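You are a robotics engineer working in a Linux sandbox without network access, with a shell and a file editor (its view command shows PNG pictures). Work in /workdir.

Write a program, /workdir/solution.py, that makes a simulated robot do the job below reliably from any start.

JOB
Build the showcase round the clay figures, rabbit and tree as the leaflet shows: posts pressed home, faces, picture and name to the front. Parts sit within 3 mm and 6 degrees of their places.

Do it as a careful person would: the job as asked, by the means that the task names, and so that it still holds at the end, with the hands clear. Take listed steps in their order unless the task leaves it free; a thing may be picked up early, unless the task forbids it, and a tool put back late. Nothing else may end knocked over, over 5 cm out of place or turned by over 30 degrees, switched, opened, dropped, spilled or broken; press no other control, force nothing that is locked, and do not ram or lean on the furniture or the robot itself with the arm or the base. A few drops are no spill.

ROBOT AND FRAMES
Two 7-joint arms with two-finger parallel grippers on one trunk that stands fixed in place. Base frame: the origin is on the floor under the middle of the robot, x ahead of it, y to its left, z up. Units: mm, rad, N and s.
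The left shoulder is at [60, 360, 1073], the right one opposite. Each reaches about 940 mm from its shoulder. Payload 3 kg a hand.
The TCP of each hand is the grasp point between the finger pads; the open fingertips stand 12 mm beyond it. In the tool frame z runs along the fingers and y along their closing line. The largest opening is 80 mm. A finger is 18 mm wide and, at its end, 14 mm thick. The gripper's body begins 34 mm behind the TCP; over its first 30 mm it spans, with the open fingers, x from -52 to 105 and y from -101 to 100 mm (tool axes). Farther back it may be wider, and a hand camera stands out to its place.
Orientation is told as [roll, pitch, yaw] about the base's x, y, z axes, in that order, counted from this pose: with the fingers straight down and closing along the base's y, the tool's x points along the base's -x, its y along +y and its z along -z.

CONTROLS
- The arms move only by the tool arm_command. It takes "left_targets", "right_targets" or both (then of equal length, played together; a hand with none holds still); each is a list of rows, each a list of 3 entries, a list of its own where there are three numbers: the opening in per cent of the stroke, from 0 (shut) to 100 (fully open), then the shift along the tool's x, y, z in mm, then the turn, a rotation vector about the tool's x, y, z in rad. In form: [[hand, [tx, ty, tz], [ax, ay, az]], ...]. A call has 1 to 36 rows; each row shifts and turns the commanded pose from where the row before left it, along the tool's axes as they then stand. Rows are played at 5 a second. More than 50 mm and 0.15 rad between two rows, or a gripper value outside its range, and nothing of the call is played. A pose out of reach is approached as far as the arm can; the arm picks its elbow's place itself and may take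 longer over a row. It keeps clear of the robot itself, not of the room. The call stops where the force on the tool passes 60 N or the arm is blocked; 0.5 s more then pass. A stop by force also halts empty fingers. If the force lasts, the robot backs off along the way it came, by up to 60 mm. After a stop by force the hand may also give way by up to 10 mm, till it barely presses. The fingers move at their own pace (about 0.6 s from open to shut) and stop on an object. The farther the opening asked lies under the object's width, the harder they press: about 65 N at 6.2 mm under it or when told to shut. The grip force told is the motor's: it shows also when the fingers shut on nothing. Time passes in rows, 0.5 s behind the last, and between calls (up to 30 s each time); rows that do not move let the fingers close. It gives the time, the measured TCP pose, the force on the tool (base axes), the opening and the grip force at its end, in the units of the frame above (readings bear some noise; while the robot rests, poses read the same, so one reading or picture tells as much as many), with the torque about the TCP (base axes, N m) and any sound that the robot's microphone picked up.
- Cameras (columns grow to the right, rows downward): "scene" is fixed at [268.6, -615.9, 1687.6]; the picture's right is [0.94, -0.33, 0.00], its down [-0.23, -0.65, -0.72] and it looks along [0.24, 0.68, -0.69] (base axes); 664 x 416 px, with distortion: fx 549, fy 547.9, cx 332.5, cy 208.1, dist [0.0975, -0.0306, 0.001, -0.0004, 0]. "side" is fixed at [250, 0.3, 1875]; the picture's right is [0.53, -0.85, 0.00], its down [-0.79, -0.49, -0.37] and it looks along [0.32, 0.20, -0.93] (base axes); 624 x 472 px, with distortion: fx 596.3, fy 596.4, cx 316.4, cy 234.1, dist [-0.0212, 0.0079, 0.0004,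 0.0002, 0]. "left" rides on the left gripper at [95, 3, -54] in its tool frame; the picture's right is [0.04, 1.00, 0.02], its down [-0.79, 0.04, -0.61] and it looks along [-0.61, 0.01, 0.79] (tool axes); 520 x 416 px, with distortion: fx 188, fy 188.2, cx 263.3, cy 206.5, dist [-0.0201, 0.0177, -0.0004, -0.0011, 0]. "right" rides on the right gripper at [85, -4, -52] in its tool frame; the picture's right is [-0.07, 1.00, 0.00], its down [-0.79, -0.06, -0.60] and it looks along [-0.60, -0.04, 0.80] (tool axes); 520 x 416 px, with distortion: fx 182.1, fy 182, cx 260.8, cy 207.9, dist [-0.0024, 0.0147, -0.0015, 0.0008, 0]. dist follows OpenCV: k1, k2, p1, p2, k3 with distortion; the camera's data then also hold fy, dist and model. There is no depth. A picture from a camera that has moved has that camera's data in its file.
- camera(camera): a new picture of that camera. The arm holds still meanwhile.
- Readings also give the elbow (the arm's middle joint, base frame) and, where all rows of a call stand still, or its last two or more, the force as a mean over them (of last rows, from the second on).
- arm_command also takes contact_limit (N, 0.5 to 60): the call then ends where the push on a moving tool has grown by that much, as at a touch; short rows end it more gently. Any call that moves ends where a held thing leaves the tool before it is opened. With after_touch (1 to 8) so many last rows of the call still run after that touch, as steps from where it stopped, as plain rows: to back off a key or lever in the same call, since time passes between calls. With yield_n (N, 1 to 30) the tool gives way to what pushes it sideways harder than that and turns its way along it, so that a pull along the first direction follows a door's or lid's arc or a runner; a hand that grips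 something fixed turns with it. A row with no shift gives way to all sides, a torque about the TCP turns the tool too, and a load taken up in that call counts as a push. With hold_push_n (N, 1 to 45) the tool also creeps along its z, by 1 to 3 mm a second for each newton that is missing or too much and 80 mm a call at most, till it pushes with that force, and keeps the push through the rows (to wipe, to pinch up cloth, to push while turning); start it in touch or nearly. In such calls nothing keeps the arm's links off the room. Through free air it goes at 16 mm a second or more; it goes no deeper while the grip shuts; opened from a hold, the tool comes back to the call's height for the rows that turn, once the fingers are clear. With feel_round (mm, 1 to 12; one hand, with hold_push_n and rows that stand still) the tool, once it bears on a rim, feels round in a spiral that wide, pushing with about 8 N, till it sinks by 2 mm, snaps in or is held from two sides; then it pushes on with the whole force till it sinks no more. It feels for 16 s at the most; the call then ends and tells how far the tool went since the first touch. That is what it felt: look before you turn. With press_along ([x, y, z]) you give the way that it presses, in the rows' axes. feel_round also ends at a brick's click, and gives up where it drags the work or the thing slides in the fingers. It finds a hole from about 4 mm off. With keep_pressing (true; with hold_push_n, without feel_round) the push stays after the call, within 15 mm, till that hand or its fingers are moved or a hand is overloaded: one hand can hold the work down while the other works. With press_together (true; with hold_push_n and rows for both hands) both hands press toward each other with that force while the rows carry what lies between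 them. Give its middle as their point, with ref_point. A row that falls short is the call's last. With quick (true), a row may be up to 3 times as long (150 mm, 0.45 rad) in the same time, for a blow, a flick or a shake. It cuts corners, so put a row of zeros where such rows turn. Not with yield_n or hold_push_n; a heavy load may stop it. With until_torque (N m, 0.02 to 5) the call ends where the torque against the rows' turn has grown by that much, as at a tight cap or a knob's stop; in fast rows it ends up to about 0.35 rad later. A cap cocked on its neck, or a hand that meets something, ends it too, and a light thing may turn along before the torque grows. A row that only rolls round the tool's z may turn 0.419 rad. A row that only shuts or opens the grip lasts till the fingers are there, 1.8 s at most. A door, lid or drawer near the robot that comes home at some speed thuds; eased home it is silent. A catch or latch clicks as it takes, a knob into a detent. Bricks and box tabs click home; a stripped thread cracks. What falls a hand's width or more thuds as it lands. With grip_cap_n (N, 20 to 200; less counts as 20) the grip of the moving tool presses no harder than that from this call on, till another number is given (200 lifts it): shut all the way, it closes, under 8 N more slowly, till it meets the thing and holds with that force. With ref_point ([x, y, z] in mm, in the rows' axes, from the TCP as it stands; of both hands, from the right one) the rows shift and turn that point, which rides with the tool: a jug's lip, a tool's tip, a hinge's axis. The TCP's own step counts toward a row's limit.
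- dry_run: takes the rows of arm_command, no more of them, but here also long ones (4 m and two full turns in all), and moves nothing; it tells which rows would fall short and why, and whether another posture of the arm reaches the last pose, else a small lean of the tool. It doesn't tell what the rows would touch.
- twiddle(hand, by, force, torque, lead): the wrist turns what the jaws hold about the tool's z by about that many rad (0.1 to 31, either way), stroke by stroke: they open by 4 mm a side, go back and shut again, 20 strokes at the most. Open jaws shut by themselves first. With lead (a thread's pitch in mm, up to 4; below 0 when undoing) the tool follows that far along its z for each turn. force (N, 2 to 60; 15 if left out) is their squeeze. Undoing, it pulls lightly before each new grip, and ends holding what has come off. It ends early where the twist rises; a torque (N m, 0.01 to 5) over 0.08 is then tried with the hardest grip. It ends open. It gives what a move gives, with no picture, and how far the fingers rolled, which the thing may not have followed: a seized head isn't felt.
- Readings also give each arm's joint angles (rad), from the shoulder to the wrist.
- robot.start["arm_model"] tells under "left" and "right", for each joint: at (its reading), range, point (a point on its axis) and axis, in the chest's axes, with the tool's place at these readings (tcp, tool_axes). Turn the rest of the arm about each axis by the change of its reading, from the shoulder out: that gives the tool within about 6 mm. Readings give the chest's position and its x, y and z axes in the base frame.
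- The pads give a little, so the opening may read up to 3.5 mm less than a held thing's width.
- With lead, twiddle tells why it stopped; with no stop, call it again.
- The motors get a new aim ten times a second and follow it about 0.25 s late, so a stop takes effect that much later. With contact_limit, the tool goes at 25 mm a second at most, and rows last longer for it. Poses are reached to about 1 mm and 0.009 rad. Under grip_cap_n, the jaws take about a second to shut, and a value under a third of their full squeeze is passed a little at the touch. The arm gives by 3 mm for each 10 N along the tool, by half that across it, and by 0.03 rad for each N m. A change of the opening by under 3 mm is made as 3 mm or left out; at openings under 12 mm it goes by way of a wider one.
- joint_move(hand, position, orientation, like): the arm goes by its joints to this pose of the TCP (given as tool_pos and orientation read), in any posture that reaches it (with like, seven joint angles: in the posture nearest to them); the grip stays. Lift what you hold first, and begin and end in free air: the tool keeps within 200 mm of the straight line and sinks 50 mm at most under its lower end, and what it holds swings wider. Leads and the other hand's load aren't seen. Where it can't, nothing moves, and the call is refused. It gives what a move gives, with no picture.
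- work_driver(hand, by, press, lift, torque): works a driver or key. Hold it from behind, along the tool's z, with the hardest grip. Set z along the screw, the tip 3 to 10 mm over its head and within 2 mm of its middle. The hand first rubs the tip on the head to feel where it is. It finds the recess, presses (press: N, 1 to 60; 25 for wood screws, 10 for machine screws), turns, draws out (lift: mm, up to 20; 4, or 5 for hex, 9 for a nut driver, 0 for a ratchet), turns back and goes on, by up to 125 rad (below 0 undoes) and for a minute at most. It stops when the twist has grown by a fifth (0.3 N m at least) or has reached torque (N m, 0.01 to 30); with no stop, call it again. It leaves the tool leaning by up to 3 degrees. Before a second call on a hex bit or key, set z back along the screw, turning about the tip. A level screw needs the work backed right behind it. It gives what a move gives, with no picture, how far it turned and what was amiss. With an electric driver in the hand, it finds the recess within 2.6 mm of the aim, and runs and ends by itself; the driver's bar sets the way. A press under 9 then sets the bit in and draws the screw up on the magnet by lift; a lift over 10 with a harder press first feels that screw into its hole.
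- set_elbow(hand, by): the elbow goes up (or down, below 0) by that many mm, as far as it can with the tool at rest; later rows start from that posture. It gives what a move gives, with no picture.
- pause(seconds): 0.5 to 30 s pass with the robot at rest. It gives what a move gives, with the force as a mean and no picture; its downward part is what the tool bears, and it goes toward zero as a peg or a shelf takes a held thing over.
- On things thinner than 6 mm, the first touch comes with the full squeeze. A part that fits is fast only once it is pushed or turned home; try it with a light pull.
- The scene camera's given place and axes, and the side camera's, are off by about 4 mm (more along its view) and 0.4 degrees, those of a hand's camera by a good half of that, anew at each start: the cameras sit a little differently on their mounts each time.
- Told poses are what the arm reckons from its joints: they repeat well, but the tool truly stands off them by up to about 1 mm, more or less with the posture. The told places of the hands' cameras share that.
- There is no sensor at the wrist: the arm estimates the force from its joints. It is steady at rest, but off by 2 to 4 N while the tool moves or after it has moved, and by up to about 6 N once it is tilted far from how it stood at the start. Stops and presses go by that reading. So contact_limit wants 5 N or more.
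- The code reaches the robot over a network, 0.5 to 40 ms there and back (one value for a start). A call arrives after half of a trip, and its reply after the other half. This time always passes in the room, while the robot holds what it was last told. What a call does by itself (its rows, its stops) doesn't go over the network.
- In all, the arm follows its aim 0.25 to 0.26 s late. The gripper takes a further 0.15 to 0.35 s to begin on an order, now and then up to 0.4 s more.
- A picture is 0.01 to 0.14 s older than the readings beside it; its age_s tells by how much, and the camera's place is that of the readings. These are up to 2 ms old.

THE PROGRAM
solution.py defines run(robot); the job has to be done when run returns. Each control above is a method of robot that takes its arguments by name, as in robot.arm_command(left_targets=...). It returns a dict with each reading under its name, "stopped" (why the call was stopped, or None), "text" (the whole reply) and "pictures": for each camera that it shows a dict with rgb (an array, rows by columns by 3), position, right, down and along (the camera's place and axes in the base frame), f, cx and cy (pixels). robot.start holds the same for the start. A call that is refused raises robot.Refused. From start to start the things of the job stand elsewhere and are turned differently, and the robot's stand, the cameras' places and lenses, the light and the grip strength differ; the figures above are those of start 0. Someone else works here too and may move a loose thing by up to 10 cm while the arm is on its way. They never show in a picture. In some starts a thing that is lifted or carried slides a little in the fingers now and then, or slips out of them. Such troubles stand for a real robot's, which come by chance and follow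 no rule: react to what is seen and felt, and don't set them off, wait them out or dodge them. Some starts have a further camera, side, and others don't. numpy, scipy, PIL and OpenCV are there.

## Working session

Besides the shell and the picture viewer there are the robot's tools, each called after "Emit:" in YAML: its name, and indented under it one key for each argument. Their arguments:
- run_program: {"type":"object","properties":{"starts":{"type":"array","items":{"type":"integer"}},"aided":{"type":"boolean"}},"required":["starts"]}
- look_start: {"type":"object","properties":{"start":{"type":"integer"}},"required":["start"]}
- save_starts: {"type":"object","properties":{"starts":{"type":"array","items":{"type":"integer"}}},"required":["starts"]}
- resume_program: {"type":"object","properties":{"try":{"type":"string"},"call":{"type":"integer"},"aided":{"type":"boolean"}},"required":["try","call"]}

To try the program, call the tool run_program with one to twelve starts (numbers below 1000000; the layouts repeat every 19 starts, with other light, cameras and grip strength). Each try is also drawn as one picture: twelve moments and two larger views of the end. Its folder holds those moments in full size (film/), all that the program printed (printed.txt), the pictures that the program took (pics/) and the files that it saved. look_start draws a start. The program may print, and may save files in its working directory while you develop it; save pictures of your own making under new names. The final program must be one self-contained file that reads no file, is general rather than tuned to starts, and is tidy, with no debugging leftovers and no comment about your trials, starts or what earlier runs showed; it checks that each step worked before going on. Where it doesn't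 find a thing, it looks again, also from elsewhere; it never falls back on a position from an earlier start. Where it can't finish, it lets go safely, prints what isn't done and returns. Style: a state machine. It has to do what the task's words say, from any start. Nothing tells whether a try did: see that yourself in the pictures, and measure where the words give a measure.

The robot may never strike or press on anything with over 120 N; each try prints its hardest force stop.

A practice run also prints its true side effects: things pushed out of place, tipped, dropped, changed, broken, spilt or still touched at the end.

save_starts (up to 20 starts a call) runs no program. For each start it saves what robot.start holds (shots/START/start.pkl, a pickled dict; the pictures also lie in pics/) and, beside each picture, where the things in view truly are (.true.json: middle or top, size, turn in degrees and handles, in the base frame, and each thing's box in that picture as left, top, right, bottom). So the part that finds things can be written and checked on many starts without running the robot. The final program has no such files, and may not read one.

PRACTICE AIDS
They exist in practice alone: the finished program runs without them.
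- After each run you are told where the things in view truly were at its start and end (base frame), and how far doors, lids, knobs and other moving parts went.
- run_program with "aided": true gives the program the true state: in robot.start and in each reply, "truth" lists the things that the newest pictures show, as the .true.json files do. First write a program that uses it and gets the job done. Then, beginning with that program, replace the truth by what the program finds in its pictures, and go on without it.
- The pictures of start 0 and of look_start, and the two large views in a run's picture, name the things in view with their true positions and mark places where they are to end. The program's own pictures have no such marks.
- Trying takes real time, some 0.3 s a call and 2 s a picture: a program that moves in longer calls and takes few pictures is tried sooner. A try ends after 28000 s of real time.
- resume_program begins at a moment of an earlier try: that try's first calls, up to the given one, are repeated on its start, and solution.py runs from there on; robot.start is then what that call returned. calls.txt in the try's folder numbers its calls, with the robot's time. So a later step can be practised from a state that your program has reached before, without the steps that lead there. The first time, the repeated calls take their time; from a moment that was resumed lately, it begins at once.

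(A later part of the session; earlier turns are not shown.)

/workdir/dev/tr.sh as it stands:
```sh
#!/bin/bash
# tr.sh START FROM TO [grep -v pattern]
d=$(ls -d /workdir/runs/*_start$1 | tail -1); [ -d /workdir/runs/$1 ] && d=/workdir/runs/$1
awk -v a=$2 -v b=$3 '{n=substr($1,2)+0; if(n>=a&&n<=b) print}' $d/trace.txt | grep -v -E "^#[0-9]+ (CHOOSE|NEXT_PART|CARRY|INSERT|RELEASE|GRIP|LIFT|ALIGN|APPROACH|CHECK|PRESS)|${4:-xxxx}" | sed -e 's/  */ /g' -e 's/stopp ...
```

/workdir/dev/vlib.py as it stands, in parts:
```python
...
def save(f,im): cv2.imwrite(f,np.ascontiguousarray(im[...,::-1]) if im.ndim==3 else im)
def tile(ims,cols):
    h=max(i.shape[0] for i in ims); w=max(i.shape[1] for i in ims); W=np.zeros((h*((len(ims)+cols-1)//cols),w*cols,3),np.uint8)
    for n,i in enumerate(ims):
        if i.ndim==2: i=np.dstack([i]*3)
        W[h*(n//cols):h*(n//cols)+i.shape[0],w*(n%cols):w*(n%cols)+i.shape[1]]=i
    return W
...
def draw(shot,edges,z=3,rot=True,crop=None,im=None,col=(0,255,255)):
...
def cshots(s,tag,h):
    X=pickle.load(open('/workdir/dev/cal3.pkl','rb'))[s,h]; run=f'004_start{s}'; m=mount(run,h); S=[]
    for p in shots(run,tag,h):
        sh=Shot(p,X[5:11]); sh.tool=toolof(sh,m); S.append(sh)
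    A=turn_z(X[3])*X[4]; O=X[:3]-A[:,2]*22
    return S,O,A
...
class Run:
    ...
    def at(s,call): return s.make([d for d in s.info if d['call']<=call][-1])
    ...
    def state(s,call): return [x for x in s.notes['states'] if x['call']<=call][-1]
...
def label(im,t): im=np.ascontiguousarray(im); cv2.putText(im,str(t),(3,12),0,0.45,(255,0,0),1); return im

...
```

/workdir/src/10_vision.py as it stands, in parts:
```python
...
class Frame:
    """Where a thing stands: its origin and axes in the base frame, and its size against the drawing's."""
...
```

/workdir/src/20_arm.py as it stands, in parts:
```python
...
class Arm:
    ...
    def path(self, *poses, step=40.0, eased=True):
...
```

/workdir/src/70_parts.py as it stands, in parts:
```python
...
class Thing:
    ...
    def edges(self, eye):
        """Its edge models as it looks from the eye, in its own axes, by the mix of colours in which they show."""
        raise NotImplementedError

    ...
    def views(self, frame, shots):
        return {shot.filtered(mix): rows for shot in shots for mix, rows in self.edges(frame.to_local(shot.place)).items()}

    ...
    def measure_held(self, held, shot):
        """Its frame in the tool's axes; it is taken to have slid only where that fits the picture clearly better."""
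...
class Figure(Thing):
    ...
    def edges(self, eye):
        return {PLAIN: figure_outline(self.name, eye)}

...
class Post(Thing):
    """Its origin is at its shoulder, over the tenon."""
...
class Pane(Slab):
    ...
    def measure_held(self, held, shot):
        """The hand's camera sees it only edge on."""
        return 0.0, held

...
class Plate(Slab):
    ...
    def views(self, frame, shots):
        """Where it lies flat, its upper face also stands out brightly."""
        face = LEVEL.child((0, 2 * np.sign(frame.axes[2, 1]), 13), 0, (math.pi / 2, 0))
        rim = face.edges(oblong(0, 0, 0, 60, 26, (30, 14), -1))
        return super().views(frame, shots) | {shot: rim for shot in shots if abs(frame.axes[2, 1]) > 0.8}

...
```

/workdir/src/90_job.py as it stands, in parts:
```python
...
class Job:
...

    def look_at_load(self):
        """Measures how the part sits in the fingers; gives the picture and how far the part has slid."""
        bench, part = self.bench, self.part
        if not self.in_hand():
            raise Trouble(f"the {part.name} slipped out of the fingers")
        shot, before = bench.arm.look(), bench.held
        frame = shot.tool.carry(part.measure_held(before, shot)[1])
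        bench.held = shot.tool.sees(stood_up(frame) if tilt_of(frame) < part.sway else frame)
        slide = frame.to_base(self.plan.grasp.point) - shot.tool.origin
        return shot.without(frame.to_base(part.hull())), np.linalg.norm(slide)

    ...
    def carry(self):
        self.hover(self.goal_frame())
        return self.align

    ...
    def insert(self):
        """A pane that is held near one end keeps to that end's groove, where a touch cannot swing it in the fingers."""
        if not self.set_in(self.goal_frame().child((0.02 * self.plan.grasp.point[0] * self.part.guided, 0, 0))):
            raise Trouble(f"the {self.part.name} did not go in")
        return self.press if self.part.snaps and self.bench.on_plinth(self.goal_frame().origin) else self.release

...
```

Emit:
run_program:
  starts: [399,400,402,404,406,408,409,412,413,414]
  aided: true

```text
start 399: the program ran to its end; ended at 1165 s after 570 calls; force stops 0; side effects: none; picture: runs/023_start399/film.png
truly, at the start (base frame, mm): pink clay figure middle [745.0, 222.0, 792.0], turned 80.0 degrees; purple clay figure middle [509.0, 313.0, 792.0], turned -126.0 degrees; green clay tree middle [503.0, 264.0, 795.0], turned 67.0 degrees; white clay rabbit middle [472.0, 389.0, 777.0], turned 164.0 degrees; painted blue backdrop middle [648.0, 360.0, 805.0], turned -77.0 degrees; wide clear pane middle [693.0, 370.0, 805.0], turned -77.0 degrees; narrow clear pane middle [604.0, 349.0, 805.0], turned -77.0 degrees; narrow clear pane middle [560.0, 338.0, 805.0], turned -77.0 degrees; showcase lid middle [606.0, -62.0, 775.0], turned -159.0 degrees; gold name plate middle [725.0, -38.0, 768.0], turned 103.0 degrees; grooved corner post middle [768.0, 45.0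, 816.0], turned 6.0 degrees; grooved corner post middle [778.0, 0.0, 816.0], turned -82.0 degrees; grooved corner post middle [789.0, -46.0, 816.0], turned 103.0 degrees; grooved corner post middle [800.0, -91.0, 816.0], turned 103.0 degrees; apple doll arm middle [621.0, 588.0, 760.0], turned -77.0 degrees; red hat flower middle [702.0, 559.0, 757.0], turned -77.0 degrees
truly, at the end (base frame, mm): pink clay figure middle [598.0, 187.0, 810.0], turned -79.0 degrees; purple clay figure middle [608.0, 146.0, 810.0], turned -76.0 degrees; green clay tree middle [648.0, 110.0, 812.0], turned 95.0 degrees; white clay rabbit middle [602.0, 98.0, 795.0], turned -77.0 degrees; painted blue backdrop middle [664.0, 158.0, 824.0], turned -77.0 degrees; wide clear pane middle [566.0, 137.0, 824.0], turned -77.0 degrees; narrow clear pane middle [632.0, 73.0, 824.0], turned 13.0 degrees; narrow clear pane middle [598.0, 221.0, 824.0], turned 13.0 degrees; showcase lid middle [616.0, 148.0, 888.0], turned 103.0 degrees; gold name plate middle [544.0, 131.0, 780.0], turned -77.0 degrees; grooved corner post middle [583.0, 62.0, 824.0], turned 13.0 degrees; grooved corner post middle [682.0, 85.0, 824.0], turned 13.0 degrees; grooved corner post middle [549.0, 210.0, 824.0], turned -167.0 degrees; grooved corner post middle [647.0, 233.0, 824.0], turned 103.0 degrees; apple doll arm middle [621.0, 588.0, 760.0], turned -77.0 degrees; pink doll bodice middle [615.0, 662.0, 764.0], turned -77.0 degrees
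Setback: the rabbit has slid in the fingers
The showcase is built.
cpu 94 calls 570 shots 162

start 400: the program ran to its end; ended at 980 s after 503 calls; force stops 0; side effects: none; picture: runs/023_start400/film.png
truly, at the start (base frame, mm): pink clay figure middle [496.0, 311.0, 801.0], turned -147.0 degrees; purple clay figure middle [507.0, 270.0, 801.0], turned 77.0 degrees; green clay tree middle [474.0, 207.0, 804.0], turned 118.0 degrees; white clay rabbit middle [689.0, 122.0, 786.0], turned -72.0 degrees; painted blue backdrop middle [695.0, 261.0, 814.0], turned -95.0 degrees; wide clear pane middle [649.0, 265.0, 814.0], turned -95.0 degrees; narrow clear pane middle [603.0, 269.0, 814.0], turned -95.0 degrees; narrow clear pane middle [557.0, 272.0, 814.0], turned -95.0 degrees; showcase lid middle [467.0, -132.0, 784.0], turned 54.0 degrees; gold name plate middle [597.0, -142.0, 777.0], turned 85.0 degrees; grooved corner post middle [665.0, -76.0, 825.0], turned -100.0 degrees; grooved corner post middle [661.0, -123.0, 825.0], turned 85.0 degrees; grooved corner post middle [657.0, -170.0, 825.0], turned 173.0 degrees; grooved corner post middle [653.0, -217.0, 825.0], turned 0.0 degrees; apple doll arm middle [685.0, 475.0, 770.0], turned -95.0 degrees; red hat flower middle [758.0, 418.0, 766.0], turned -95.0 degrees
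truly, at the end (base frame, mm): pink clay figure middle [543.0, 116.0, 819.0], turned -95.0 degrees; purple clay figure middle [540.0, 73.0, 819.0], turned -93.0 degrees; green clay tree middle [568.0, 26.0, 821.0], turned 146.0 degrees; white clay rabbit middle [522.0, 29.0, 804.0], turned -94.0 degrees; painted blue backdrop middle [599.0, 69.0, 833.0], turned -94.0 degrees; wide clear pane middle [498.0, 77.0, 833.0], turned -94.0 degrees; narrow clear pane middle [543.0, -4.0, 833.0], turned -4.0 degrees; narrow clear pane middle [555.0, 149.0, 833.0], turned -4.0 degrees; showcase lid middle [548.0, 73.0, 899.0], turned 85.0 degrees; gold name plate middle [475.0, 78.0, 789.0], turned -95.0 degrees; grooved corner post middle [491.0, 0.0, 833.0], turned -95.0 degrees; grooved corner post middle [593.0, -8.0, 833.0], turned 85.0 degrees; grooved corner post middle [503.0, 153.0, 833.0], turned 175.0 degrees; grooved corner post middle [606.0, 145.0, 833.0], turned -5.0 degrees; pink doll bodice middle [704.0, 552.0, 774.0], turned -95.0 degrees; folded teal t-shirt middle [596.0, -694.0, 779.0], turned -93.0 degrees
The showcase is built.
cpu 70 calls 503 shots 146

start 402: the program ran to its end; ended at 1086 s after 558 calls; force stops 0; side effects: none; picture: runs/023_start402/film.png
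truly, at the start (base frame, mm): pink clay figure middle [518.0, 336.0, 789.0], turned 72.0 degrees; purple clay figure middle [724.0, 248.0, 789.0], turned 88.0 degrees; green clay tree middle [545.0, 270.0, 792.0], turned 140.0 degrees; white clay rabbit middle [502.0, 392.0, 775.0], turned 125.0 degrees; painted blue backdrop middle [729.0, 366.0, 802.0], turned -78.0 degrees; wide clear pane middle [685.0, 357.0, 802.0], turned -78.0 degrees; narrow clear pane middle [641.0, 348.0, 802.0], turned -78.0 degrees; narrow clear pane middle [597.0, 338.0, 802.0], turned -78.0 degrees; showcase lid middle [629.0, -76.0, 772.0], turned -55.0 degrees; gold name plate middle [749.0, -39.0, 766.0], turned 102.0 degrees; grooved corner post middle [794.0, 42.0, 813.0], turned -166.0 degrees; grooved corner post middle [803.0, -3.0, 813.0], turned 102.0 degrees; grooved corner post middle [812.0, -48.0, 813.0], turned 107.0 degrees; grooved corner post middle [822.0, -93.0, 813.0], turned 102.0 degrees; apple doll arm middle [662.0, 579.0, 759.0], turned -78.0 degrees
truly, at the end (base frame, mm): pink clay figure middle [628.0, 188.0, 806.0], turned -78.0 degrees; purple clay figure middle [636.0, 148.0, 806.0], turned -78.0 degrees; green clay tree middle [675.0, 110.0, 809.0], turned -161.0 degrees; white clay rabbit middle [631.0, 101.0, 792.0], turned -78.0 degrees; painted blue backdrop middle [692.0, 159.0, 821.0], turned -78.0 degrees; wide clear pane middle [595.0, 138.0, 821.0], turned -78.0 degrees; narrow clear pane middle [660.0, 76.0, 821.0], turned 12.0 degrees; narrow clear pane middle [628.0, 222.0, 821.0], turned 12.0 degrees; showcase lid middle [643.0, 150.0, 884.0], turned -78.0 degrees; gold name plate middle [573.0, 135.0, 778.0], turned -78.0 degrees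; grooved corner post middle [610.0, 65.0, 821.0], turned -168.0 degrees; grooved corner post middle [579.0, 212.0, 821.0], turned -168.0 degrees; grooved corner post middle [708.0, 86.0, 821.0], turned 102.0 degrees; grooved corner post middle [677.0, 233.0, 821.0], turned 102.0 degrees; apple doll arm middle [662.0, 579.0, 759.0], turned -78.0 degrees; pink doll bodice middle [658.0, 657.0, 763.0], turned -78.0 degrees
The showcase is built.
cpu 74 calls 558 shots 153

start 404: the program ran to its end; ended at 1390 s after 649 calls; force stops 0; side effects: none; picture: runs/023_start404/film.png
truly, at the start (base frame, mm): pink clay figure middle [567.0, 128.0, 786.0], turned 98.0 degrees; purple clay figure middle [578.0, 179.0, 786.0], turned 62.0 degrees; green clay tree middle [584.0, 51.0, 789.0], turned 36.0 degrees; white clay rabbit middle [769.0, -45.0, 771.0], turned 179.0 degrees; painted blue backdrop middle [781.0, 102.0, 799.0], turned -94.0 degrees; wide clear pane middle [735.0, 105.0, 799.0], turned -94.0 degrees; narrow clear pane middle [689.0, 108.0, 799.0], turned -94.0 degrees; narrow clear pane middle [643.0, 111.0, 799.0], turned -94.0 degrees; showcase lid middle [566.0, -312.0, 769.0], turned 72.0 degrees; gold name plate middle [690.0, -302.0, 762.0], turned 86.0 degrees; grooved corner post middle [756.0, -235.0, 810.0], turned 86.0 degrees; grooved corner post middle [753.0, -282.0, 810.0], turned 87.0 degrees; grooved corner post middle [750.0, -329.0, 810.0], turned 175.0 degrees; grooved corner post middle [747.0, -376.0, 810.0], turned 86.0 degrees; oblong showcase plinth middle [627.0, -88.0, 757.0], turned -94.0 degrees; apple doll arm middle [768.0, 318.0, 755.0], turned -94.0 degrees
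truly, at the end (base frame, mm): pink clay figure middle [633.0, -45.0, 804.0], turned -95.0 degrees; purple clay figure middle [630.0, -86.0, 804.0], turned -94.0 degrees; green clay tree middle [658.0, -134.0, 806.0], turned 3.0 degrees; white clay rabbit middle [612.0, -130.0, 789.0], turned -94.0 degrees; painted blue backdrop middle [782.0, 102.0, 799.0], turned -94.0 degrees; wide clear pane middle [736.0, 105.0, 799.0], turned -94.0 degrees; narrow clear pane middle [690.0, 108.0, 799.0], turned -94.0 degrees; narrow clear pane middle [644.0, 111.0, 799.0], turned -94.0 degrees; showcase lid middle [567.0, -312.0, 769.0], turned 72.0 degrees; gold name plate middle [690.0, -302.0, 762.0], turned 86.0 degrees; grooved corner post middle [756.0, -235.0, 810.0], turned 86.0 degrees; grooved corner post middle [753.0, -282.0, 810.0], turned 87.0 degrees; grooved corner post middle [746.0, -356.0, 809.0], turned 176.0 degrees; grooved corner post middle [746.0, -388.0, 811.0], turned 87.0 degrees; teal t-shirt middle [772.0, -594.0, 755.0], its own corners (two of the hem, then the upper outer ends) [[720.0, -614.0, 737.0], [776.0, -588.0, 735.0], [800.0, -657.0, 735.0], [736.0, -476.0, 735.0]], the middle of its top edge [819.0, -562.0, 735.0], 22% lying open; round doll plinth middle [838.0, 510.0, 793.0], turned -94.0 degrees
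Setback: the post did not go in
Setback: the post did not go in
Setback: the post was not found
Setback: the post was not found
Setback: the fingers met something beside the post
Setback: there is no room to take the post
Setback: the post was not found
Not done: post, post, post, post, backdrop, narrow pane, narrow pane, wide pane, lid, name plate
cpu 311 calls 649 shots 191

start 406: the program ran to its end; ended at 998 s after 515 calls; force stops 0; side effects: none; picture: runs/023_start406/film.png
truly, at the start (base frame, mm): pink clay figure middle [643.0, 204.0, 784.0], turned 118.0 degrees; purple clay figure middle [606.0, 128.0, 784.0], turned 30.0 degrees; green clay tree middle [607.0, 82.0, 787.0], turned -47.0 degrees; white clay rabbit middle [762.0, -50.0, 770.0], turned 129.0 degrees; painted blue backdrop middle [816.0, 110.0, 797.0], turned -102.0 degrees; wide clear pane middle [772.0, 119.0, 797.0], turned -102.0 degrees; narrow clear pane middle [727.0, 128.0, 797.0], turned -102.0 degrees; narrow clear pane middle [683.0, 138.0, 797.0], turned -102.0 degrees; showcase lid middle [559.0, -247.0, 767.0], turned -103.0 degrees; gold name plate middle [671.0, -272.0, 760.0], turned 78.0 degrees; grooved corner post middle [745.0, -216.0, 808.0], turned 78.0 degrees; grooved corner post middle [736.0, -261.0, 808.0], turned 78.0 degrees; grooved corner post middle [726.0, -307.0, 808.0], turned 81.0 degrees; grooved corner post middle [716.0, -352.0, 808.0], turned 81.0 degrees; teal t-shirt middle [711.0, -575.0, 754.0], its own corners (two of the hem, then the upper outer ends) [[657.0, -588.0, 735.0], [716.0, -570.0, 734.0], [730.0, -643.0, 733.0], [692.0, -454.0, 734.0]], the middle of its top edge [763.0, -550.0, 734.0], 22%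 lying open; oblong showcase plinth middle [640.0, -54.0, 755.0], turned -102.0 degrees
truly, at the end (base frame, mm): pink clay figure middle [653.0, -13.0, 802.0], turned -102.0 degrees; purple clay figure middle [644.0, -55.0, 802.0], turned -101.0 degrees; green clay tree middle [665.0, -104.0, 804.0], turned 10.0 degrees; white clay rabbit middle [620.0, -96.0, 787.0], turned -102.0 degrees; painted blue backdrop middle [701.0, -67.0, 816.0], turned -102.0 degrees; wide clear pane middle [603.0, -47.0, 816.0], turned -102.0 degrees; narrow clear pane middle [636.0, -131.0, 816.0], turned -12.0 degrees; narrow clear pane middle [668.0, 17.0, 816.0], turned -12.0 degrees; showcase lid middle [652.0, -56.0, 880.0], turned -102.0 degrees; gold name plate middle [580.0, -41.0, 773.0], turned -102.0 degrees; grooved corner post middle [685.0, -141.0, 816.0], turned 78.0 degrees; grooved corner post middle [587.0, -120.0, 816.0], turned 78.0 degrees; grooved corner post middle [618.0, 28.0, 816.0], turned 78.0 degrees; grooved corner post middle [717.0, 7.0, 816.0], turned 78.0 degrees; teal t-shirt middle [711.0, -575.0, 754.0], its own corners (two of the hem, then the upper outer ends) [[657.0, -588.0, 735.0], [716.0, -570.0, 734.0], [730.0, -643.0, 733.0], [692.0, -454.0, 734.0]], the middle of its top edge [763.0, -550.0, 734.0], 22% lying open; folded teal t-shirt middle [601.0, -823.0, 763.0], turned -101.0 degrees
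The showcase is built.
cpu 66 calls 515 shots 146

start 408: the program ran to its end; ended at 1033 s after 541 calls; force stops 0; side effects: none; picture: runs/023_start408/film.png
truly, at the start (base frame, mm): pink clay figure middle [444.0, 333.0, 788.0], turned 170.0 degrees; purple clay figure middle [450.0, 404.0, 788.0], turned 81.0 degrees; green clay tree middle [483.0, 294.0, 790.0], turned 68.0 degrees; white clay rabbit middle [646.0, 300.0, 774.0], turned 21.0 degrees; painted blue backdrop middle [639.0, 390.0, 799.0], turned -77.0 degrees; wide clear pane middle [598.0, 381.0, 799.0], turned -77.0 degrees; narrow clear pane middle [558.0, 371.0, 799.0], turned -77.0 degrees; narrow clear pane middle [517.0, 362.0, 799.0], turned -77.0 degrees; showcase lid middle [573.0, -9.0, 772.0], turned 10.0 degrees; gold name plate middle [666.0, 17.0, 766.0], turned 103.0 degrees; grooved corner post middle [706.0, 93.0, 809.0], turned 103.0 degrees; grooved corner post middle [715.0, 51.0, 809.0], turned 103.0 degrees; grooved corner post middle [725.0, 10.0, 809.0], turned 111.0 degrees; grooved corner post middle [734.0, -32.0, 809.0], turned 103.0 degrees; oblong showcase plinth middle [556.0, 186.0, 761.0], turned -77.0 degrees; apple doll arm middle [571.0, 617.0, 761.0], turned -77.0 degrees
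truly, at the end (base frame, mm): pink clay figure middle [552.0, 227.0, 803.0], turned -76.0 degrees; purple clay figure middle [561.0, 189.0, 803.0], turned -76.0 degrees; green clay tree middle [597.0, 156.0, 805.0], turned 99.0 degrees; white clay rabbit middle [557.0, 145.0, 790.0], turned -77.0 degrees; painted blue backdrop middle [613.0, 201.0, 817.0], turned -76.0 degrees; wide clear pane middle [523.0, 180.0, 817.0], turned -76.0 degrees; narrow clear pane middle [584.0, 123.0, 817.0], turned 14.0 degrees; narrow clear pane middle [552.0, 257.0, 817.0], turned 14.0 degrees; showcase lid middle [568.0, 190.0, 875.0], turned -77.0 degrees; gold name plate middle [503.0, 175.0, 777.0], turned -77.0 degrees; grooved corner post middle [507.0, 247.0, 817.0], turned -166.0 degrees; grooved corner post middle [539.0, 112.0, 817.0], turned 104.0 degrees; grooved corner post middle [629.0, 134.0, 817.0], turned 104.0 degrees; grooved corner post middle [596.0, 269.0, 817.0], turned 104.0 degrees; red hat flower middle [656.0, 586.0, 757.0], turned -77.0 degrees; yellow doll collar middle [646.0, 649.0, 755.0], turned -77.0 degrees
The showcase is built.
cpu 69 calls 541 shots 146

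start 409: the program ran to its end; ended at 1012 s after 523 calls; force stops 0; side effects: none; picture: runs/023_start409/film.png
truly, at the start (base frame, mm): pink clay figure middle [672.0, 57.0, 796.0], turned 91.0 degrees; purple clay figure middle [494.0, 267.0, 796.0], turned 16.0 degrees; green clay tree middle [473.0, 130.0, 798.0], turned 73.0 degrees; white clay rabbit middle [498.0, 186.0, 781.0], turned 118.0 degrees; painted blue backdrop middle [686.0, 199.0, 808.0], turned -91.0 degrees; wide clear pane middle [641.0, 200.0, 808.0], turned -91.0 degrees; narrow clear pane middle [596.0, 200.0, 808.0], turned -91.0 degrees; narrow clear pane middle [551.0, 201.0, 808.0], turned -91.0 degrees; showcase lid middle [514.0, -203.0, 779.0], turned -115.0 degrees; gold name plate middle [619.0, -199.0, 772.0], turned 89.0 degrees; grooved corner post middle [679.0, -130.0, 819.0], turned -176.0 degrees; grooved corner post middle [679.0, -176.0, 819.0], turned 89.0 degrees; grooved corner post middle [678.0, -221.0, 819.0], turned -87.0 degrees; grooved corner post middle [678.0, -267.0, 819.0], turned 89.0 degrees; oblong showcase plinth middle [546.0, 6.0, 767.0], turned -91.0 degrees; showcase work board middle [576.0, 1.0, 758.0], turned -91.0 degrees
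truly, at the end (base frame, mm): pink clay figure middle [549.0, 48.0, 813.0], turned -90.0 degrees; purple clay figure middle [549.0, 6.0, 813.0], turned -91.0 degrees; green clay tree middle [579.0, -38.0, 815.0], turned 128.0 degrees; white clay rabbit middle [534.0, -38.0, 798.0], turned -92.0 degrees; painted blue backdrop middle [606.0, 6.0, 827.0], turned -90.0 degrees; wide clear pane middle [506.0, 6.0, 827.0], turned -90.0 degrees; narrow clear pane middle [555.0, -69.0, 827.0], turned 0.0 degrees; narrow clear pane middle [557.0, 81.0, 827.0], turned -1.0 degrees; showcase lid middle [557.0, 7.0, 890.0], turned -91.0 degrees; gold name plate middle [485.0, 7.0, 784.0], turned -91.0 degrees; grooved corner post middle [506.0, -68.0, 827.0], turned 179.0 degrees; grooved corner post middle [507.0, 81.0, 827.0], turned 180.0 degrees; grooved corner post middle [605.0, -69.0, 827.0], turned -1.0 degrees; grooved corner post middle [607.0, 80.0, 827.0], turned 179.0 degrees; teal t-shirt middle [717.0, -491.0, 766.0], its own corners (two of the hem, then the upper outer ends) [[667.0, -513.0, 747.0], [721.0, -485.0, 746.0], [749.0, -553.0, 745.0], [675.0, -375.0, 746.0]], the middle of its top edge [763.0, -456.0, 746.0], 22% lying open; blue doll boot middle [676.0, 731.0, 769.0], turned -79.0 degrees
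The showcase is built.
cpu 73 calls 523 shots 146

start 412: the program ran to its end; ended at 1060 s after 556 calls; force stops 0; side effects: none; picture: runs/023_start412/film.png
truly, at the start (base frame, mm): pink clay figure middle [671.0, 28.0, 792.0], turned -153.0 degrees; purple clay figure middle [531.0, 224.0, 792.0], turned 125.0 degrees; green clay tree middle [510.0, 109.0, 794.0], turned 138.0 degrees; white clay rabbit middle [523.0, 178.0, 778.0], turned 81.0 degrees; painted blue backdrop middle [709.0, 129.0, 803.0], turned -100.0 degrees; wide clear pane middle [667.0, 137.0, 803.0], turned -100.0 degrees; narrow clear pane middle [626.0, 144.0, 803.0], turned -100.0 degrees; narrow clear pane middle [582.0, 151.0, 803.0], turned -100.0 degrees; showcase lid middle [474.0, -241.0, 776.0], turned -24.0 degrees; gold name plate middle [587.0, -229.0, 770.0], turned 80.0 degrees; grooved corner post middle [654.0, -174.0, 814.0], turned 169.0 degrees; grooved corner post middle [646.0, -217.0, 814.0], turned 80.0 degrees; grooved corner post middle [639.0, -259.0, 814.0], turned 80.0 degrees; grooved corner post middle [632.0, -301.0, 814.0], turned -9.0 degrees; oblong showcase plinth middle [551.0, -28.0, 765.0], turned -100.0 degrees; showcase leaflet middle [817.0, -144.0, 876.0], turned -100.0 degrees
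truly, at the end (base frame, mm): pink clay figure middle [560.0, 10.0, 808.0], turned -100.0 degrees; purple clay figure middle [553.0, -28.0, 808.0], turned -100.0 degrees; green clay tree middle [573.0, -74.0, 810.0], turned 164.0 degrees; white clay rabbit middle [531.0, -67.0, 794.0], turned -101.0 degrees; painted blue backdrop middle [606.0, -38.0, 821.0], turned -100.0 degrees; wide clear pane middle [514.0, -21.0, 821.0], turned -100.0 degrees; narrow clear pane middle [548.0, -99.0, 821.0], turned -10.0 degrees; narrow clear pane middle [573.0, 39.0, 821.0], turned -10.0 degrees; showcase lid middle [561.0, -30.0, 881.0], turned -100.0 degrees; gold name plate middle [494.0, -17.0, 781.0], turned -101.0 degrees; grooved corner post middle [594.0, -107.0, 821.0], turned 170.0 degrees; grooved corner post middle [526.0, 47.0, 821.0], turned 80.0 degrees; grooved corner post middle [618.0, 31.0, 821.0], turned 80.0 degrees; grooved corner post middle [501.0, -91.0, 821.0], turned -10.0 degrees; teal t-shirt middle [638.0, -546.0, 765.0], its own corners (two of the hem, then the upper outer ends) [[585.0, -560.0, 747.0], [643.0, -541.0, 745.0], [660.0, -612.0, 745.0], [615.0, -425.0, 745.0]], the middle of its top edge [689.0, -519.0, 745.0], 22% lying open; pink doll bodice middle [759.0, 437.0, 769.0], turned -100.0 degrees
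The showcase is built.
cpu 76 calls 556 shots 153

start 413: the program ran to its end; ended at 1368 s after 740 calls; force stops 0; side effects: none; picture: runs/023_start413/film.png
truly, at the start (base frame, mm): pink clay figure middle [720.0, -14.0, 803.0], turned -40.0 degrees; purple clay figure middle [556.0, 212.0, 803.0], turned 95.0 degrees; green clay tree middle [529.0, 114.0, 805.0], turned 92.0 degrees; white clay rabbit middle [531.0, 162.0, 788.0], turned -108.0 degrees; painted blue backdrop middle [735.0, 110.0, 815.0], turned -104.0 degrees; wide clear pane middle [690.0, 122.0, 815.0], turned -104.0 degrees; narrow clear pane middle [646.0, 133.0, 815.0], turned -104.0 degrees; narrow clear pane middle [601.0, 144.0, 815.0], turned -104.0 degrees; showcase lid middle [459.0, -267.0, 785.0], turned 99.0 degrees; gold name plate middle [571.0, -270.0, 778.0], turned 76.0 degrees; grooved corner post middle [648.0, -216.0, 826.0], turned 161.0 degrees; grooved corner post middle [637.0, -261.0, 826.0], turned 76.0 degrees; grooved corner post middle [625.0, -307.0, 826.0], turned -12.0 degrees; grooved corner post middle [614.0, -353.0, 826.0], turned -104.0 degrees; oblong showcase plinth middle [549.0, -48.0, 773.0], turned -104.0 degrees; showcase work board middle [577.0, -61.0, 764.0], turned -104.0 degrees
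truly, at the end (base frame, mm): pink clay figure middle [562.0, -8.0, 820.0], turned -105.0 degrees; purple clay figure middle [552.0, -50.0, 820.0], turned -104.0 degrees; green clay tree middle [570.0, -101.0, 822.0], turned 144.0 degrees; white clay rabbit middle [525.0, -89.0, 805.0], turned -105.0 degrees; painted blue backdrop middle [608.0, -65.0, 835.0], turned -104.0 degrees; wide clear pane middle [510.0, -39.0, 835.0], turned -104.0 degrees; narrow clear pane middle [540.0, -126.0, 835.0], turned -14.0 degrees; narrow clear pane middle [578.0, 22.0, 835.0], turned -14.0 degrees; showcase lid middle [559.0, -51.0, 900.0], turned -105.0 degrees; gold name plate middle [488.0, -33.0, 791.0], turned -105.0 degrees; grooved corner post middle [491.0, -113.0, 835.0], turned 166.0 degrees; grooved corner post middle [529.0, 35.0, 835.0], turned 75.0 degrees; grooved corner post middle [590.0, -139.0, 835.0], turned -15.0 degrees; grooved corner post middle [628.0, 10.0, 835.0], turned -104.0 degrees; teal t-shirt middle [598.0, -572.0, 772.0], its own corners (two of the hem, then the upper outer ends) [[544.0, -582.0, 753.0], [603.0, -567.0, 751.0], [614.0, -640.0, 751.0], [584.0, -449.0, 751.0]], the middle of its top edge [651.0, -549.0, 752.0], 22% lying open; pink doll bodice middle [798.0, 400.0, 774.0], turned -104.0 degrees
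Setback: the post did not go in
Setback: the post did not go in
Setback: the plinth seems to have been moved
The showcase is built.
cpu 77 calls 740 shots 171

start 414: the program ran to its end; ended at 1433 s after 715 calls; force stops 0; side effects: none; picture: runs/023_start414/film.png
truly, at the start (base frame, mm): pink clay figure middle [508.0, 121.0, 785.0], turned 100.0 degrees; purple clay figure middle [675.0, -19.0, 785.0], turned 125.0 degrees; green clay tree middle [519.0, 51.0, 787.0], turned -171.0 degrees; white clay rabbit middle [519.0, 181.0, 770.0], turned 150.0 degrees; painted blue backdrop middle [713.0, 92.0, 798.0], turned -93.0 degrees; wide clear pane middle [667.0, 94.0, 798.0], turned -93.0 degrees; narrow clear pane middle [621.0, 97.0, 798.0], turned -93.0 degrees; narrow clear pane middle [575.0, 99.0, 798.0], turned -93.0 degrees; showcase lid middle [533.0, -305.0, 768.0], turned -80.0 degrees; gold name plate middle [627.0, -314.0, 761.0], turned 87.0 degrees; grooved corner post middle [692.0, -245.0, 809.0], turned -91.0 degrees; grooved corner post middle [689.0, -292.0, 809.0], turned -1.0 degrees; grooved corner post middle [687.0, -339.0, 809.0], turned 87.0 degrees; grooved corner post middle [684.0, -386.0, 809.0], turned 87.0 degrees; red hat flower middle [771.0, 253.0, 750.0], turned -93.0 degrees; oblong showcase plinth middle [561.0, -100.0, 756.0], turned -93.0 degrees
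truly, at the end (base frame, mm): pink clay figure middle [553.0, -58.0, 803.0], turned -90.0 degrees; purple clay figure middle [554.0, -102.0, 803.0], turned -88.0 degrees; green clay tree middle [585.0, -145.0, 805.0], turned -120.0 degrees; white clay rabbit middle [539.0, -147.0, 787.0], turned -89.0 degrees; painted blue backdrop middle [613.0, -101.0, 817.0], turned -89.0 degrees; wide clear pane middle [511.0, -103.0, 817.0], turned -88.0 degrees; narrow clear pane middle [564.0, -177.0, 817.0], turned -179.0 degrees; narrow clear pane middle [560.0, -24.0, 817.0], turned 1.0 degrees; showcase lid middle [562.0, -101.0, 882.0], turned -89.0 degrees; gold name plate middle [488.0, -102.0, 773.0], turned -89.0 degrees; grooved corner post middle [513.0, -179.0, 817.0], turned -89.0 degrees; grooved corner post middle [509.0, -25.0, 817.0], turned 1.0 degrees; grooved corner post middle [611.0, -23.0, 817.0], turned 91.0 degrees; grooved corner post middle [615.0, -176.0, 817.0], turned 91.0 degrees; teal t-shirt middle [712.0, -604.0, 754.0], its own corners (two of the hem, then the upper outer ends) [[660.0, -624.0, 735.0], [716.0, -598.0, 734.0], [741.0, -667.0, 733.0], [674.0, -487.0, 734.0]], the middle of its top edge [759.0, -571.0, 734.0], 22% lying open; round doll plinth middle [765.0, 500.0, 792.0], turned -93.0 degrees
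Setback: the post is not where it was put
Setback: the name plate did not go in
The showcase is built.
cpu 195 calls 715 shots 178
```

```bash
cd /workdir; grep "!!" runs/023_start{404,413,414,399}/trace.txt | cut -c10-100 | grep -v cpu; dev/tr.sh 404 150 232 | cut -c1-135
```

```text
start404/trace.txt:#266 !! Setback: the post did not go in
start404/trace.txt:#353 !! Setback: the post did not go in
start404/trace.txt:#440 !! Setback: the post was not found
start404/trace.txt:#493 !! Setback: the post was not found
start404/trace.txt:#548 !! Setback: the fingers met something beside the post
start404/trace.txt:#597 !! Setback: there is no room to take the post
start404/trace.txt:#641 !! Setback: the post was not found
start404/trace.txt:#649 !! Not done: post, post, post, post, backdrop, narrow pane, narrow 
start413/trace.txt:#304 !! Setback: the post did not go in
start413/trace.txt:#392 !! Setback: the post did not go in
start413/trace.txt:#633 !! Setback: the plinth seems to have been moved
start413/trace.txt:#740 !! The showcase is built.
start414/trace.txt:#313 !! Setback: the post is not where it was put
start414/trace.txt:#664 !! Setback: the name plate did not go in
start414/trace.txt:#715 !! The showcase is built.
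start399/trace.txt:#86 !! Setback: the rabbit has slid in the fingers
start399/trace.txt:#570 !! The showcase is built.
#151 opening 25.8 of 27.1 force 16
#152 held pink figure s0.65 shift [0.4 0.06 0.36] turn [ 0.11 -0.36 1. ] (-42.2 2.4 47.0) y-1.3 t0.7 | true (-41.7 1.9 47.1) y-2 t0
#152 measure plinth 1 s0.69 (-0.0 -0.0 0.0) y-0.0 t0.0 d0.2 | true (0.6 -0.3 0.2) y-0 t0
#154 play 7.0 h8.56 [-40.97 0.79 86.36] F [ 0.2 -0.3 2.4] g 25.8 
#155 play 6.0 h0.16 [-41.28 1.06 78.15] F [-0.6 0.1 2.8] g 25.8 stop 8 
#156 play 6.0 h0.16 [-41.28 1.06 78.15] F [-0.6 0.1 2.4] g 25.8 stop 3 
#167 measure plinth 4 s0.79 (-0.2 0.1 -0.0) y-0.0 t0.0 d0.2 | true (0.6 -0.3 0.2) y-0 t0
#167 measure pink figure 4 s0.64 (-41.5 1.5 17.2) y-0.5 t0.0 d0.9 | true (-40.7 1.0 16.8) y-0 t0
#167 SCAN 
#171 measure purple figure 2 s0.53 (-257.7 -64.8 -0.0) y154.5 t0.0 d0.2 | true (-257.1 -64.6 0.1) y156 t0
#171 INSPECT purple figure t=338
#179 measure purple figure 4 s0.59 (-257.8 -64.7 -0.1) y155.8 t0.0 d0.1 | true (-257.1 -64.6 0.1) y156 t0
#181 plan right (0, 0.5, 61) yaw 307 pitch 0.00 goal (-0.2 2.1 17.0) y-0.0 t0.0 room [10.85 10.17] slack [ 57. 175.] twist [ 0.15 -2.21
#183 measure purple figure 1 s0.63 (-258.0 -64.8 -0.1) y155.6 t0.0 d0.3 | true (-256.8 -63.5 -0.1) y156 t0
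#187 opening 25.8 of 27.1 force 16
#190 held purple figure s0.69 shift [-0.14 0.38 0.1 ] turn [ 0.04 -0.26 0.21] (-257.9 -65.1 38.4) y155.5 t0.3 | true (-256.7 -64.5 38.1
#190 opening 25.8 of 27.1 force 16
#191 opening 25.8 of 27.1 force 17
#192 held purple figure s0.63 shift [ 0.53 0.45 -0.18] turn [ 0.66 -0.79 -0.54] (0.1 1.7 47.8) y0.8 t1.0 | true (0.1 2.8 48.0) y1 t0
#192 measure plinth 1 s0.74 (0.0 0.2 -0.1) y-0.1 t0.0 d0.3 | true (1.2 0.9 -0.0) y-0 t0
#194 play 7.0 h8.86 [-0.54 3.34 86.96] F [ 0.7 -1.5 0.9] g 25.8 
#195 play 6.0 h0.26 [-0.3 2.67 78.53] F [-0.6 -2.2 0.2] g 25.8 stop 8 
#196 play 6.0 h0.26 [-0.3 2.67 78.53] F [-0.7 -2. -0.1] g 25.8 stop 3 
#207 measure plinth 4 s0.84 (-0.2 0.0 -0.0) y-0.0 t0.0 d0.3 | true (1.2 0.9 -0.0) y-0 t0
#207 measure purple figure 4 s0.68 (-0.7 1.9 17.0) y0.4 t0.0 d0.5 | true (0.1 2.8 16.6) y-0 t0
#207 SCAN 
#211 search post s0.68 (273.9 135.5 13.4) y-1.3 t0.1 cpu 2 | true (275.3 136.1 4.0) y180 t0
#211 search post s0.66 (135.1 135.3 13.6) y1.6 t0.2 cpu 2 | true (136.9 136.1 4.0) y180 t0
#211 search post s0.65 (227.7 135.3 13.5) y-2.8 t0.1 cpu 1 | true (229.2 136.1 4.0) y-91 t0
#211 search post s0.63 (181.4 135.4 13.4) y2.0 t0.1 cpu 1 | true (183.1 136.1 4.0) y-179 t0
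#211 INSPECT post t=422
#215 measure post 2 s0.62 (227.4 135.6 13.7) y-2.4 t0.1 d0.4 | true (229.2 136.1 4.0) y-91 t0
#216 plan right (0, 0, 78) yaw 90 pitch 0.00 goal (-75.3 -39.9 22.0) y-0.0 t0.0 room [25. 17.98] slack [116. 170.] twist [0.63 0.13]
#221 opening 16.5 of 16.3 force 57
#224 held post s0.53 shift [ 0.27 -0.02 0.42] turn [ 0.04 2.74 -0. ] (231.4 135.4 52.7) y-2.5 t2.7 | true (229.2 136.1 43.2) y-92 t0
#224 opening 16.5 of 16.3 force 57
#225 opening 16.5 of 16.3 force 58
#226 held post s0.60 shift [ 0.08 -0.02 0.21] turn [-0.01 0.98 0. ] (-74.3 -40.7 57.4) y0.2 t1.0 | true (-76.7 -39.4 47.9) y-90 t3
#226 measure plinth 1 s0.71 (-0.5 -0.0 0.0) y-0.0 t0.0 d0.2 | true (1.2 0.9 -0.0) y-0 t0
#228 play 7.0 h14.45 [-75.44 -39.99 114.85] F [-0.2 -1.6 -0.2] g 16.5 
#229 play 15.0 h9.05 [-76.22 -40.04 109.56] F [ 1.4 -0.8 0.7] g 16.5 stop 8 
#230 play 15.0 h9.05 [-75.93 -40.02 109.56] F [ 0.8 -3. 0.7] g 16.5 stop 5 
#232 play 15.0 h8.85 [-75.02 -40.45 109.36] F [ 0.2 -1.8 -1. ] g 16.5 stop 8 
```

```bash
cd /workdir && grep -h "held post" runs/023_start{404,413,414}/trace.txt | sed 's/  */ /g' | cut -c1-140; cat > dev/t47.py <<'E'
import sys; sys.path.insert(0,'/workdir/dev')
from vlib import *
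ims=[]; p=Post('post')
for s,c in ((404,224),(404,226),(413,0),(414,0),(400,0)):
    R=Run(s)
    if not c: c=[d['call'] for d in R.info if 'look_at_load' in d['tag'] and R.state(d['call'])['part'] in (4,5,6,7)][{413:2,414:4,400:0}[s]]+1
    sh=R.at(c-1); st=R.state(c-1); H=Frame(*st['held']); F=sh.tool.carry(H); sc,H2=p.measure_held(H,sh); G=sh.tool.carry(H2)
    im=draw(sh,F.edges(p.views(F,[sh])[sh]),z=4); im=draw(sh,G.edges(p.views(G,[sh])[sh]),z=4,im=np.ascontiguousarray(im[::-1,::-1]),col=(255,0,0),crop=25)
    ims.append(label(im,f'{s} {c}'))
save('v/a.png',tile(ims,5))
E
python dev/t47.py
```

```text
#224 held post s0.53 shift [ 0.27 -0.02 0.42] turn [ 0.04 2.74 -0. ] (231.4 135.4 52.7) y-2.5 t2.7 | true (229.2 136.1 43.2) y-92 t0
#226 held post s0.60 shift [ 0.08 -0.02 0.21] turn [-0.01 0.98 0. ] (-74.3 -40.7 57.4) y0.2 t1.0 | true (-76.7 -39.4 47.9) y-90 t3
#311 held post s0.52 shift [ 0.46 -0.03 0.31] turn [-0.07 2.52 0. ] (230.8 135.5 52.3) y-3.3 t2.5 | true (228.2 136.0 42.2) y-93 t0
#313 held post s0.60 shift [-0.1 0.01 0.25] turn [-0.01 0.92 0. ] (-75.3 -38.9 56.9) y-0.3 t0.8 | true (-76.8 -38.4 47.0) y-90 t3
#203 held post s0.58 shift [0.08 0.03 0.22] turn [-0.01 2.43 0.01] (138.5 134.7 51.9) y-3.7 t2.4 | true (134.4 135.4 41.8) y-94 t0
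#205 held post s0.66 shift [-0.91 0.01 -0.35] turn [-0.03 -2.38 0. ] (69.9 -40.1 57.7) y-0.2 t2.4 | true (71.6 -40.3 47.7) y-91 t2
#233 held post s0.59 shift [-0.72 0.03 -0.14] turn [0.02 0.27 0. ] (272.9 135.6 52.7) y-0.6 t0.3 | true (272.7 135.6 42.8) y-1 t0
#235 held post s0.62 shift [-0.24 -0.02 0.1 ] turn [ 0.01 0.23 -0. ] (-73.0 58.9 57.4) y0.5 t0.2 | true (-72.1 59.0 47.7) y0 t0
#262 held post s0.59 shift [-0.41 0. 0.1 ] turn [-0.03 3.1 0.01] (185.1 135.0 53.0) y-1.8 t3.1 | true (179.7 135.9 43.7) y178 t0
#264 held post s0.64 shift [-0.13 -0.03 0.35] turn [ 0.01 1.42 -0. ] (-70.4 -40.6 57.5) y0.5 t1.3 | true (-74.7 -40.6 47.7) y-180 t3
#350 held post s0.61 shift [ 0.66 -0.04 0.15] turn [-0.03 3.24 0.01] (185.7 135.4 52.4) y-2.6 t3.2 | true (180.6 136.2 42.8) y177 t0
#352 held post s0.65 shift [0. 0.02 0.09] turn [-0.05 0.34 0.01] (-72.3 -40.6 57.0) y0.1 t0.5 | true (-75.6 -40.9 47.7) y-180 t4
#458 held post s0.59 shift [-0.45 -0.04 -0.49] turn [ 0.03 -0.25 -0. ] (179.3 134.5 52.8) y-3.1 t0.3 | true (179.9 135.0 42.8) y176 t0
#460 held post s0.64 shift [0.08 0.03 0.05] turn [0. 0.29 0.01] (-74.0 -40.0 57.2) y-0.1 t0.1 | true (-73.7 -40.4 47.7) y-180 t0
#487 held post s0.60 shift [-0.51 0.02 -0.32] turn [ 0.03 0.23 -0. ] (227.2 135.9 52.3) y0.4 t0.3 | true (227.1 136.0 42.8) y90 t0
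#489 held post s0.69 shift [-0.17 0.03 0.09] turn [-0.01 0.16 0.01] (76.4 59.9 57.2) y0.1 t0.1 | true (77.1 60.0 47.7) y90 t0
#195 held post s0.50 shift [-0.27 -0.05 -4.35] turn [ 0.03 -9.53 -0. ] (168.0 134.7 58.9) y2.1 t9.5 | true (181.5 135.5 43.8) y92 t0
#197 held post s0.55 shift [-0.89 0.09 4.98] turn [-0.08 10.05 0. ] (-62.0 -40.2 54.0) y0.3 t9.9 | true (-69.1 -40.2 43.7) y90 t9
#226 held post s0.53 shift [-0.37 0.04 -0.01] turn [-0.01 -0.02 0. ] (134.7 134.7 52.8) y2.6 t0.1 | true (134.6 134.9 43.7) y2 t0
#228 held post s0.55 shift [ 0.1 0.01 -0.23] turn [-0.03 0.07 -0. ] (77.0 -39.7 57.2) y0.3 t0.1 | true (77.5 -40.2 47.6) y0 t0
#257 held post s0.50 shift [ 0.1 0.09 -4.01] turn [-0.08 -6.94 0. ] (217.3 135.0 58.0) y-0.2 t6.9 | true (226.5 135.0 43.8) y-180 t0
#259 held post s0.54 shift [0.05 0. 0.03] turn [-0.01 0.36 -0. ] (-73.5 59.9 57.5) y0.2 t0.4 | true (-70.5 59.4 43.7) y-180 t7
#352 held post s0.35 shift [1.57 0.26 0.02] turn [0.03 1.8 0.12] (0.6 71.3 72.2) y89.3 t91.9 | LIES t91 err [ 0.9 -3.4 -0.5]
#355 held post s0.37 shift [0.56 0.13 1.3 ] turn [-0. 0.98 0.03] (90.3 -135.5 21.6) y-90.0 t90.9 | LIES t89 err [-1. 3.1 -1.5]
#378 held post s0.33 shift [-1.02 0.05 -0.63] turn [-0.01 -0.17 0.02] (93.1 -134.9 36.1) y-89.0 t90.2 | LIES t90 err [-0.6 0.1 0. ]
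#381 held post s0.24 shift [-0.69 -0.1 0.1 ] turn [-0.01 -0.78 -0.01] (-76.9 49.0 57.1) y93.5 t0.8 | true (-78.8 49.2 48.6) y-178 t0
#414 held post s0.47 shift [-0.81 0. 0.02] turn [ 0.03 -0.53 -0. ] (271.7 134.6 53.0) y-0.9 t0.5 | true (273.4 134.6 43.8) y179 t0
#416 held post s0.60 shift [-0.21 -0.01 0.09] turn [0.03 0.52 0. ] (73.2 57.7 57.3) y3.4 t0.6 | true (73.2 58.3 47.6) y-177 t1
```

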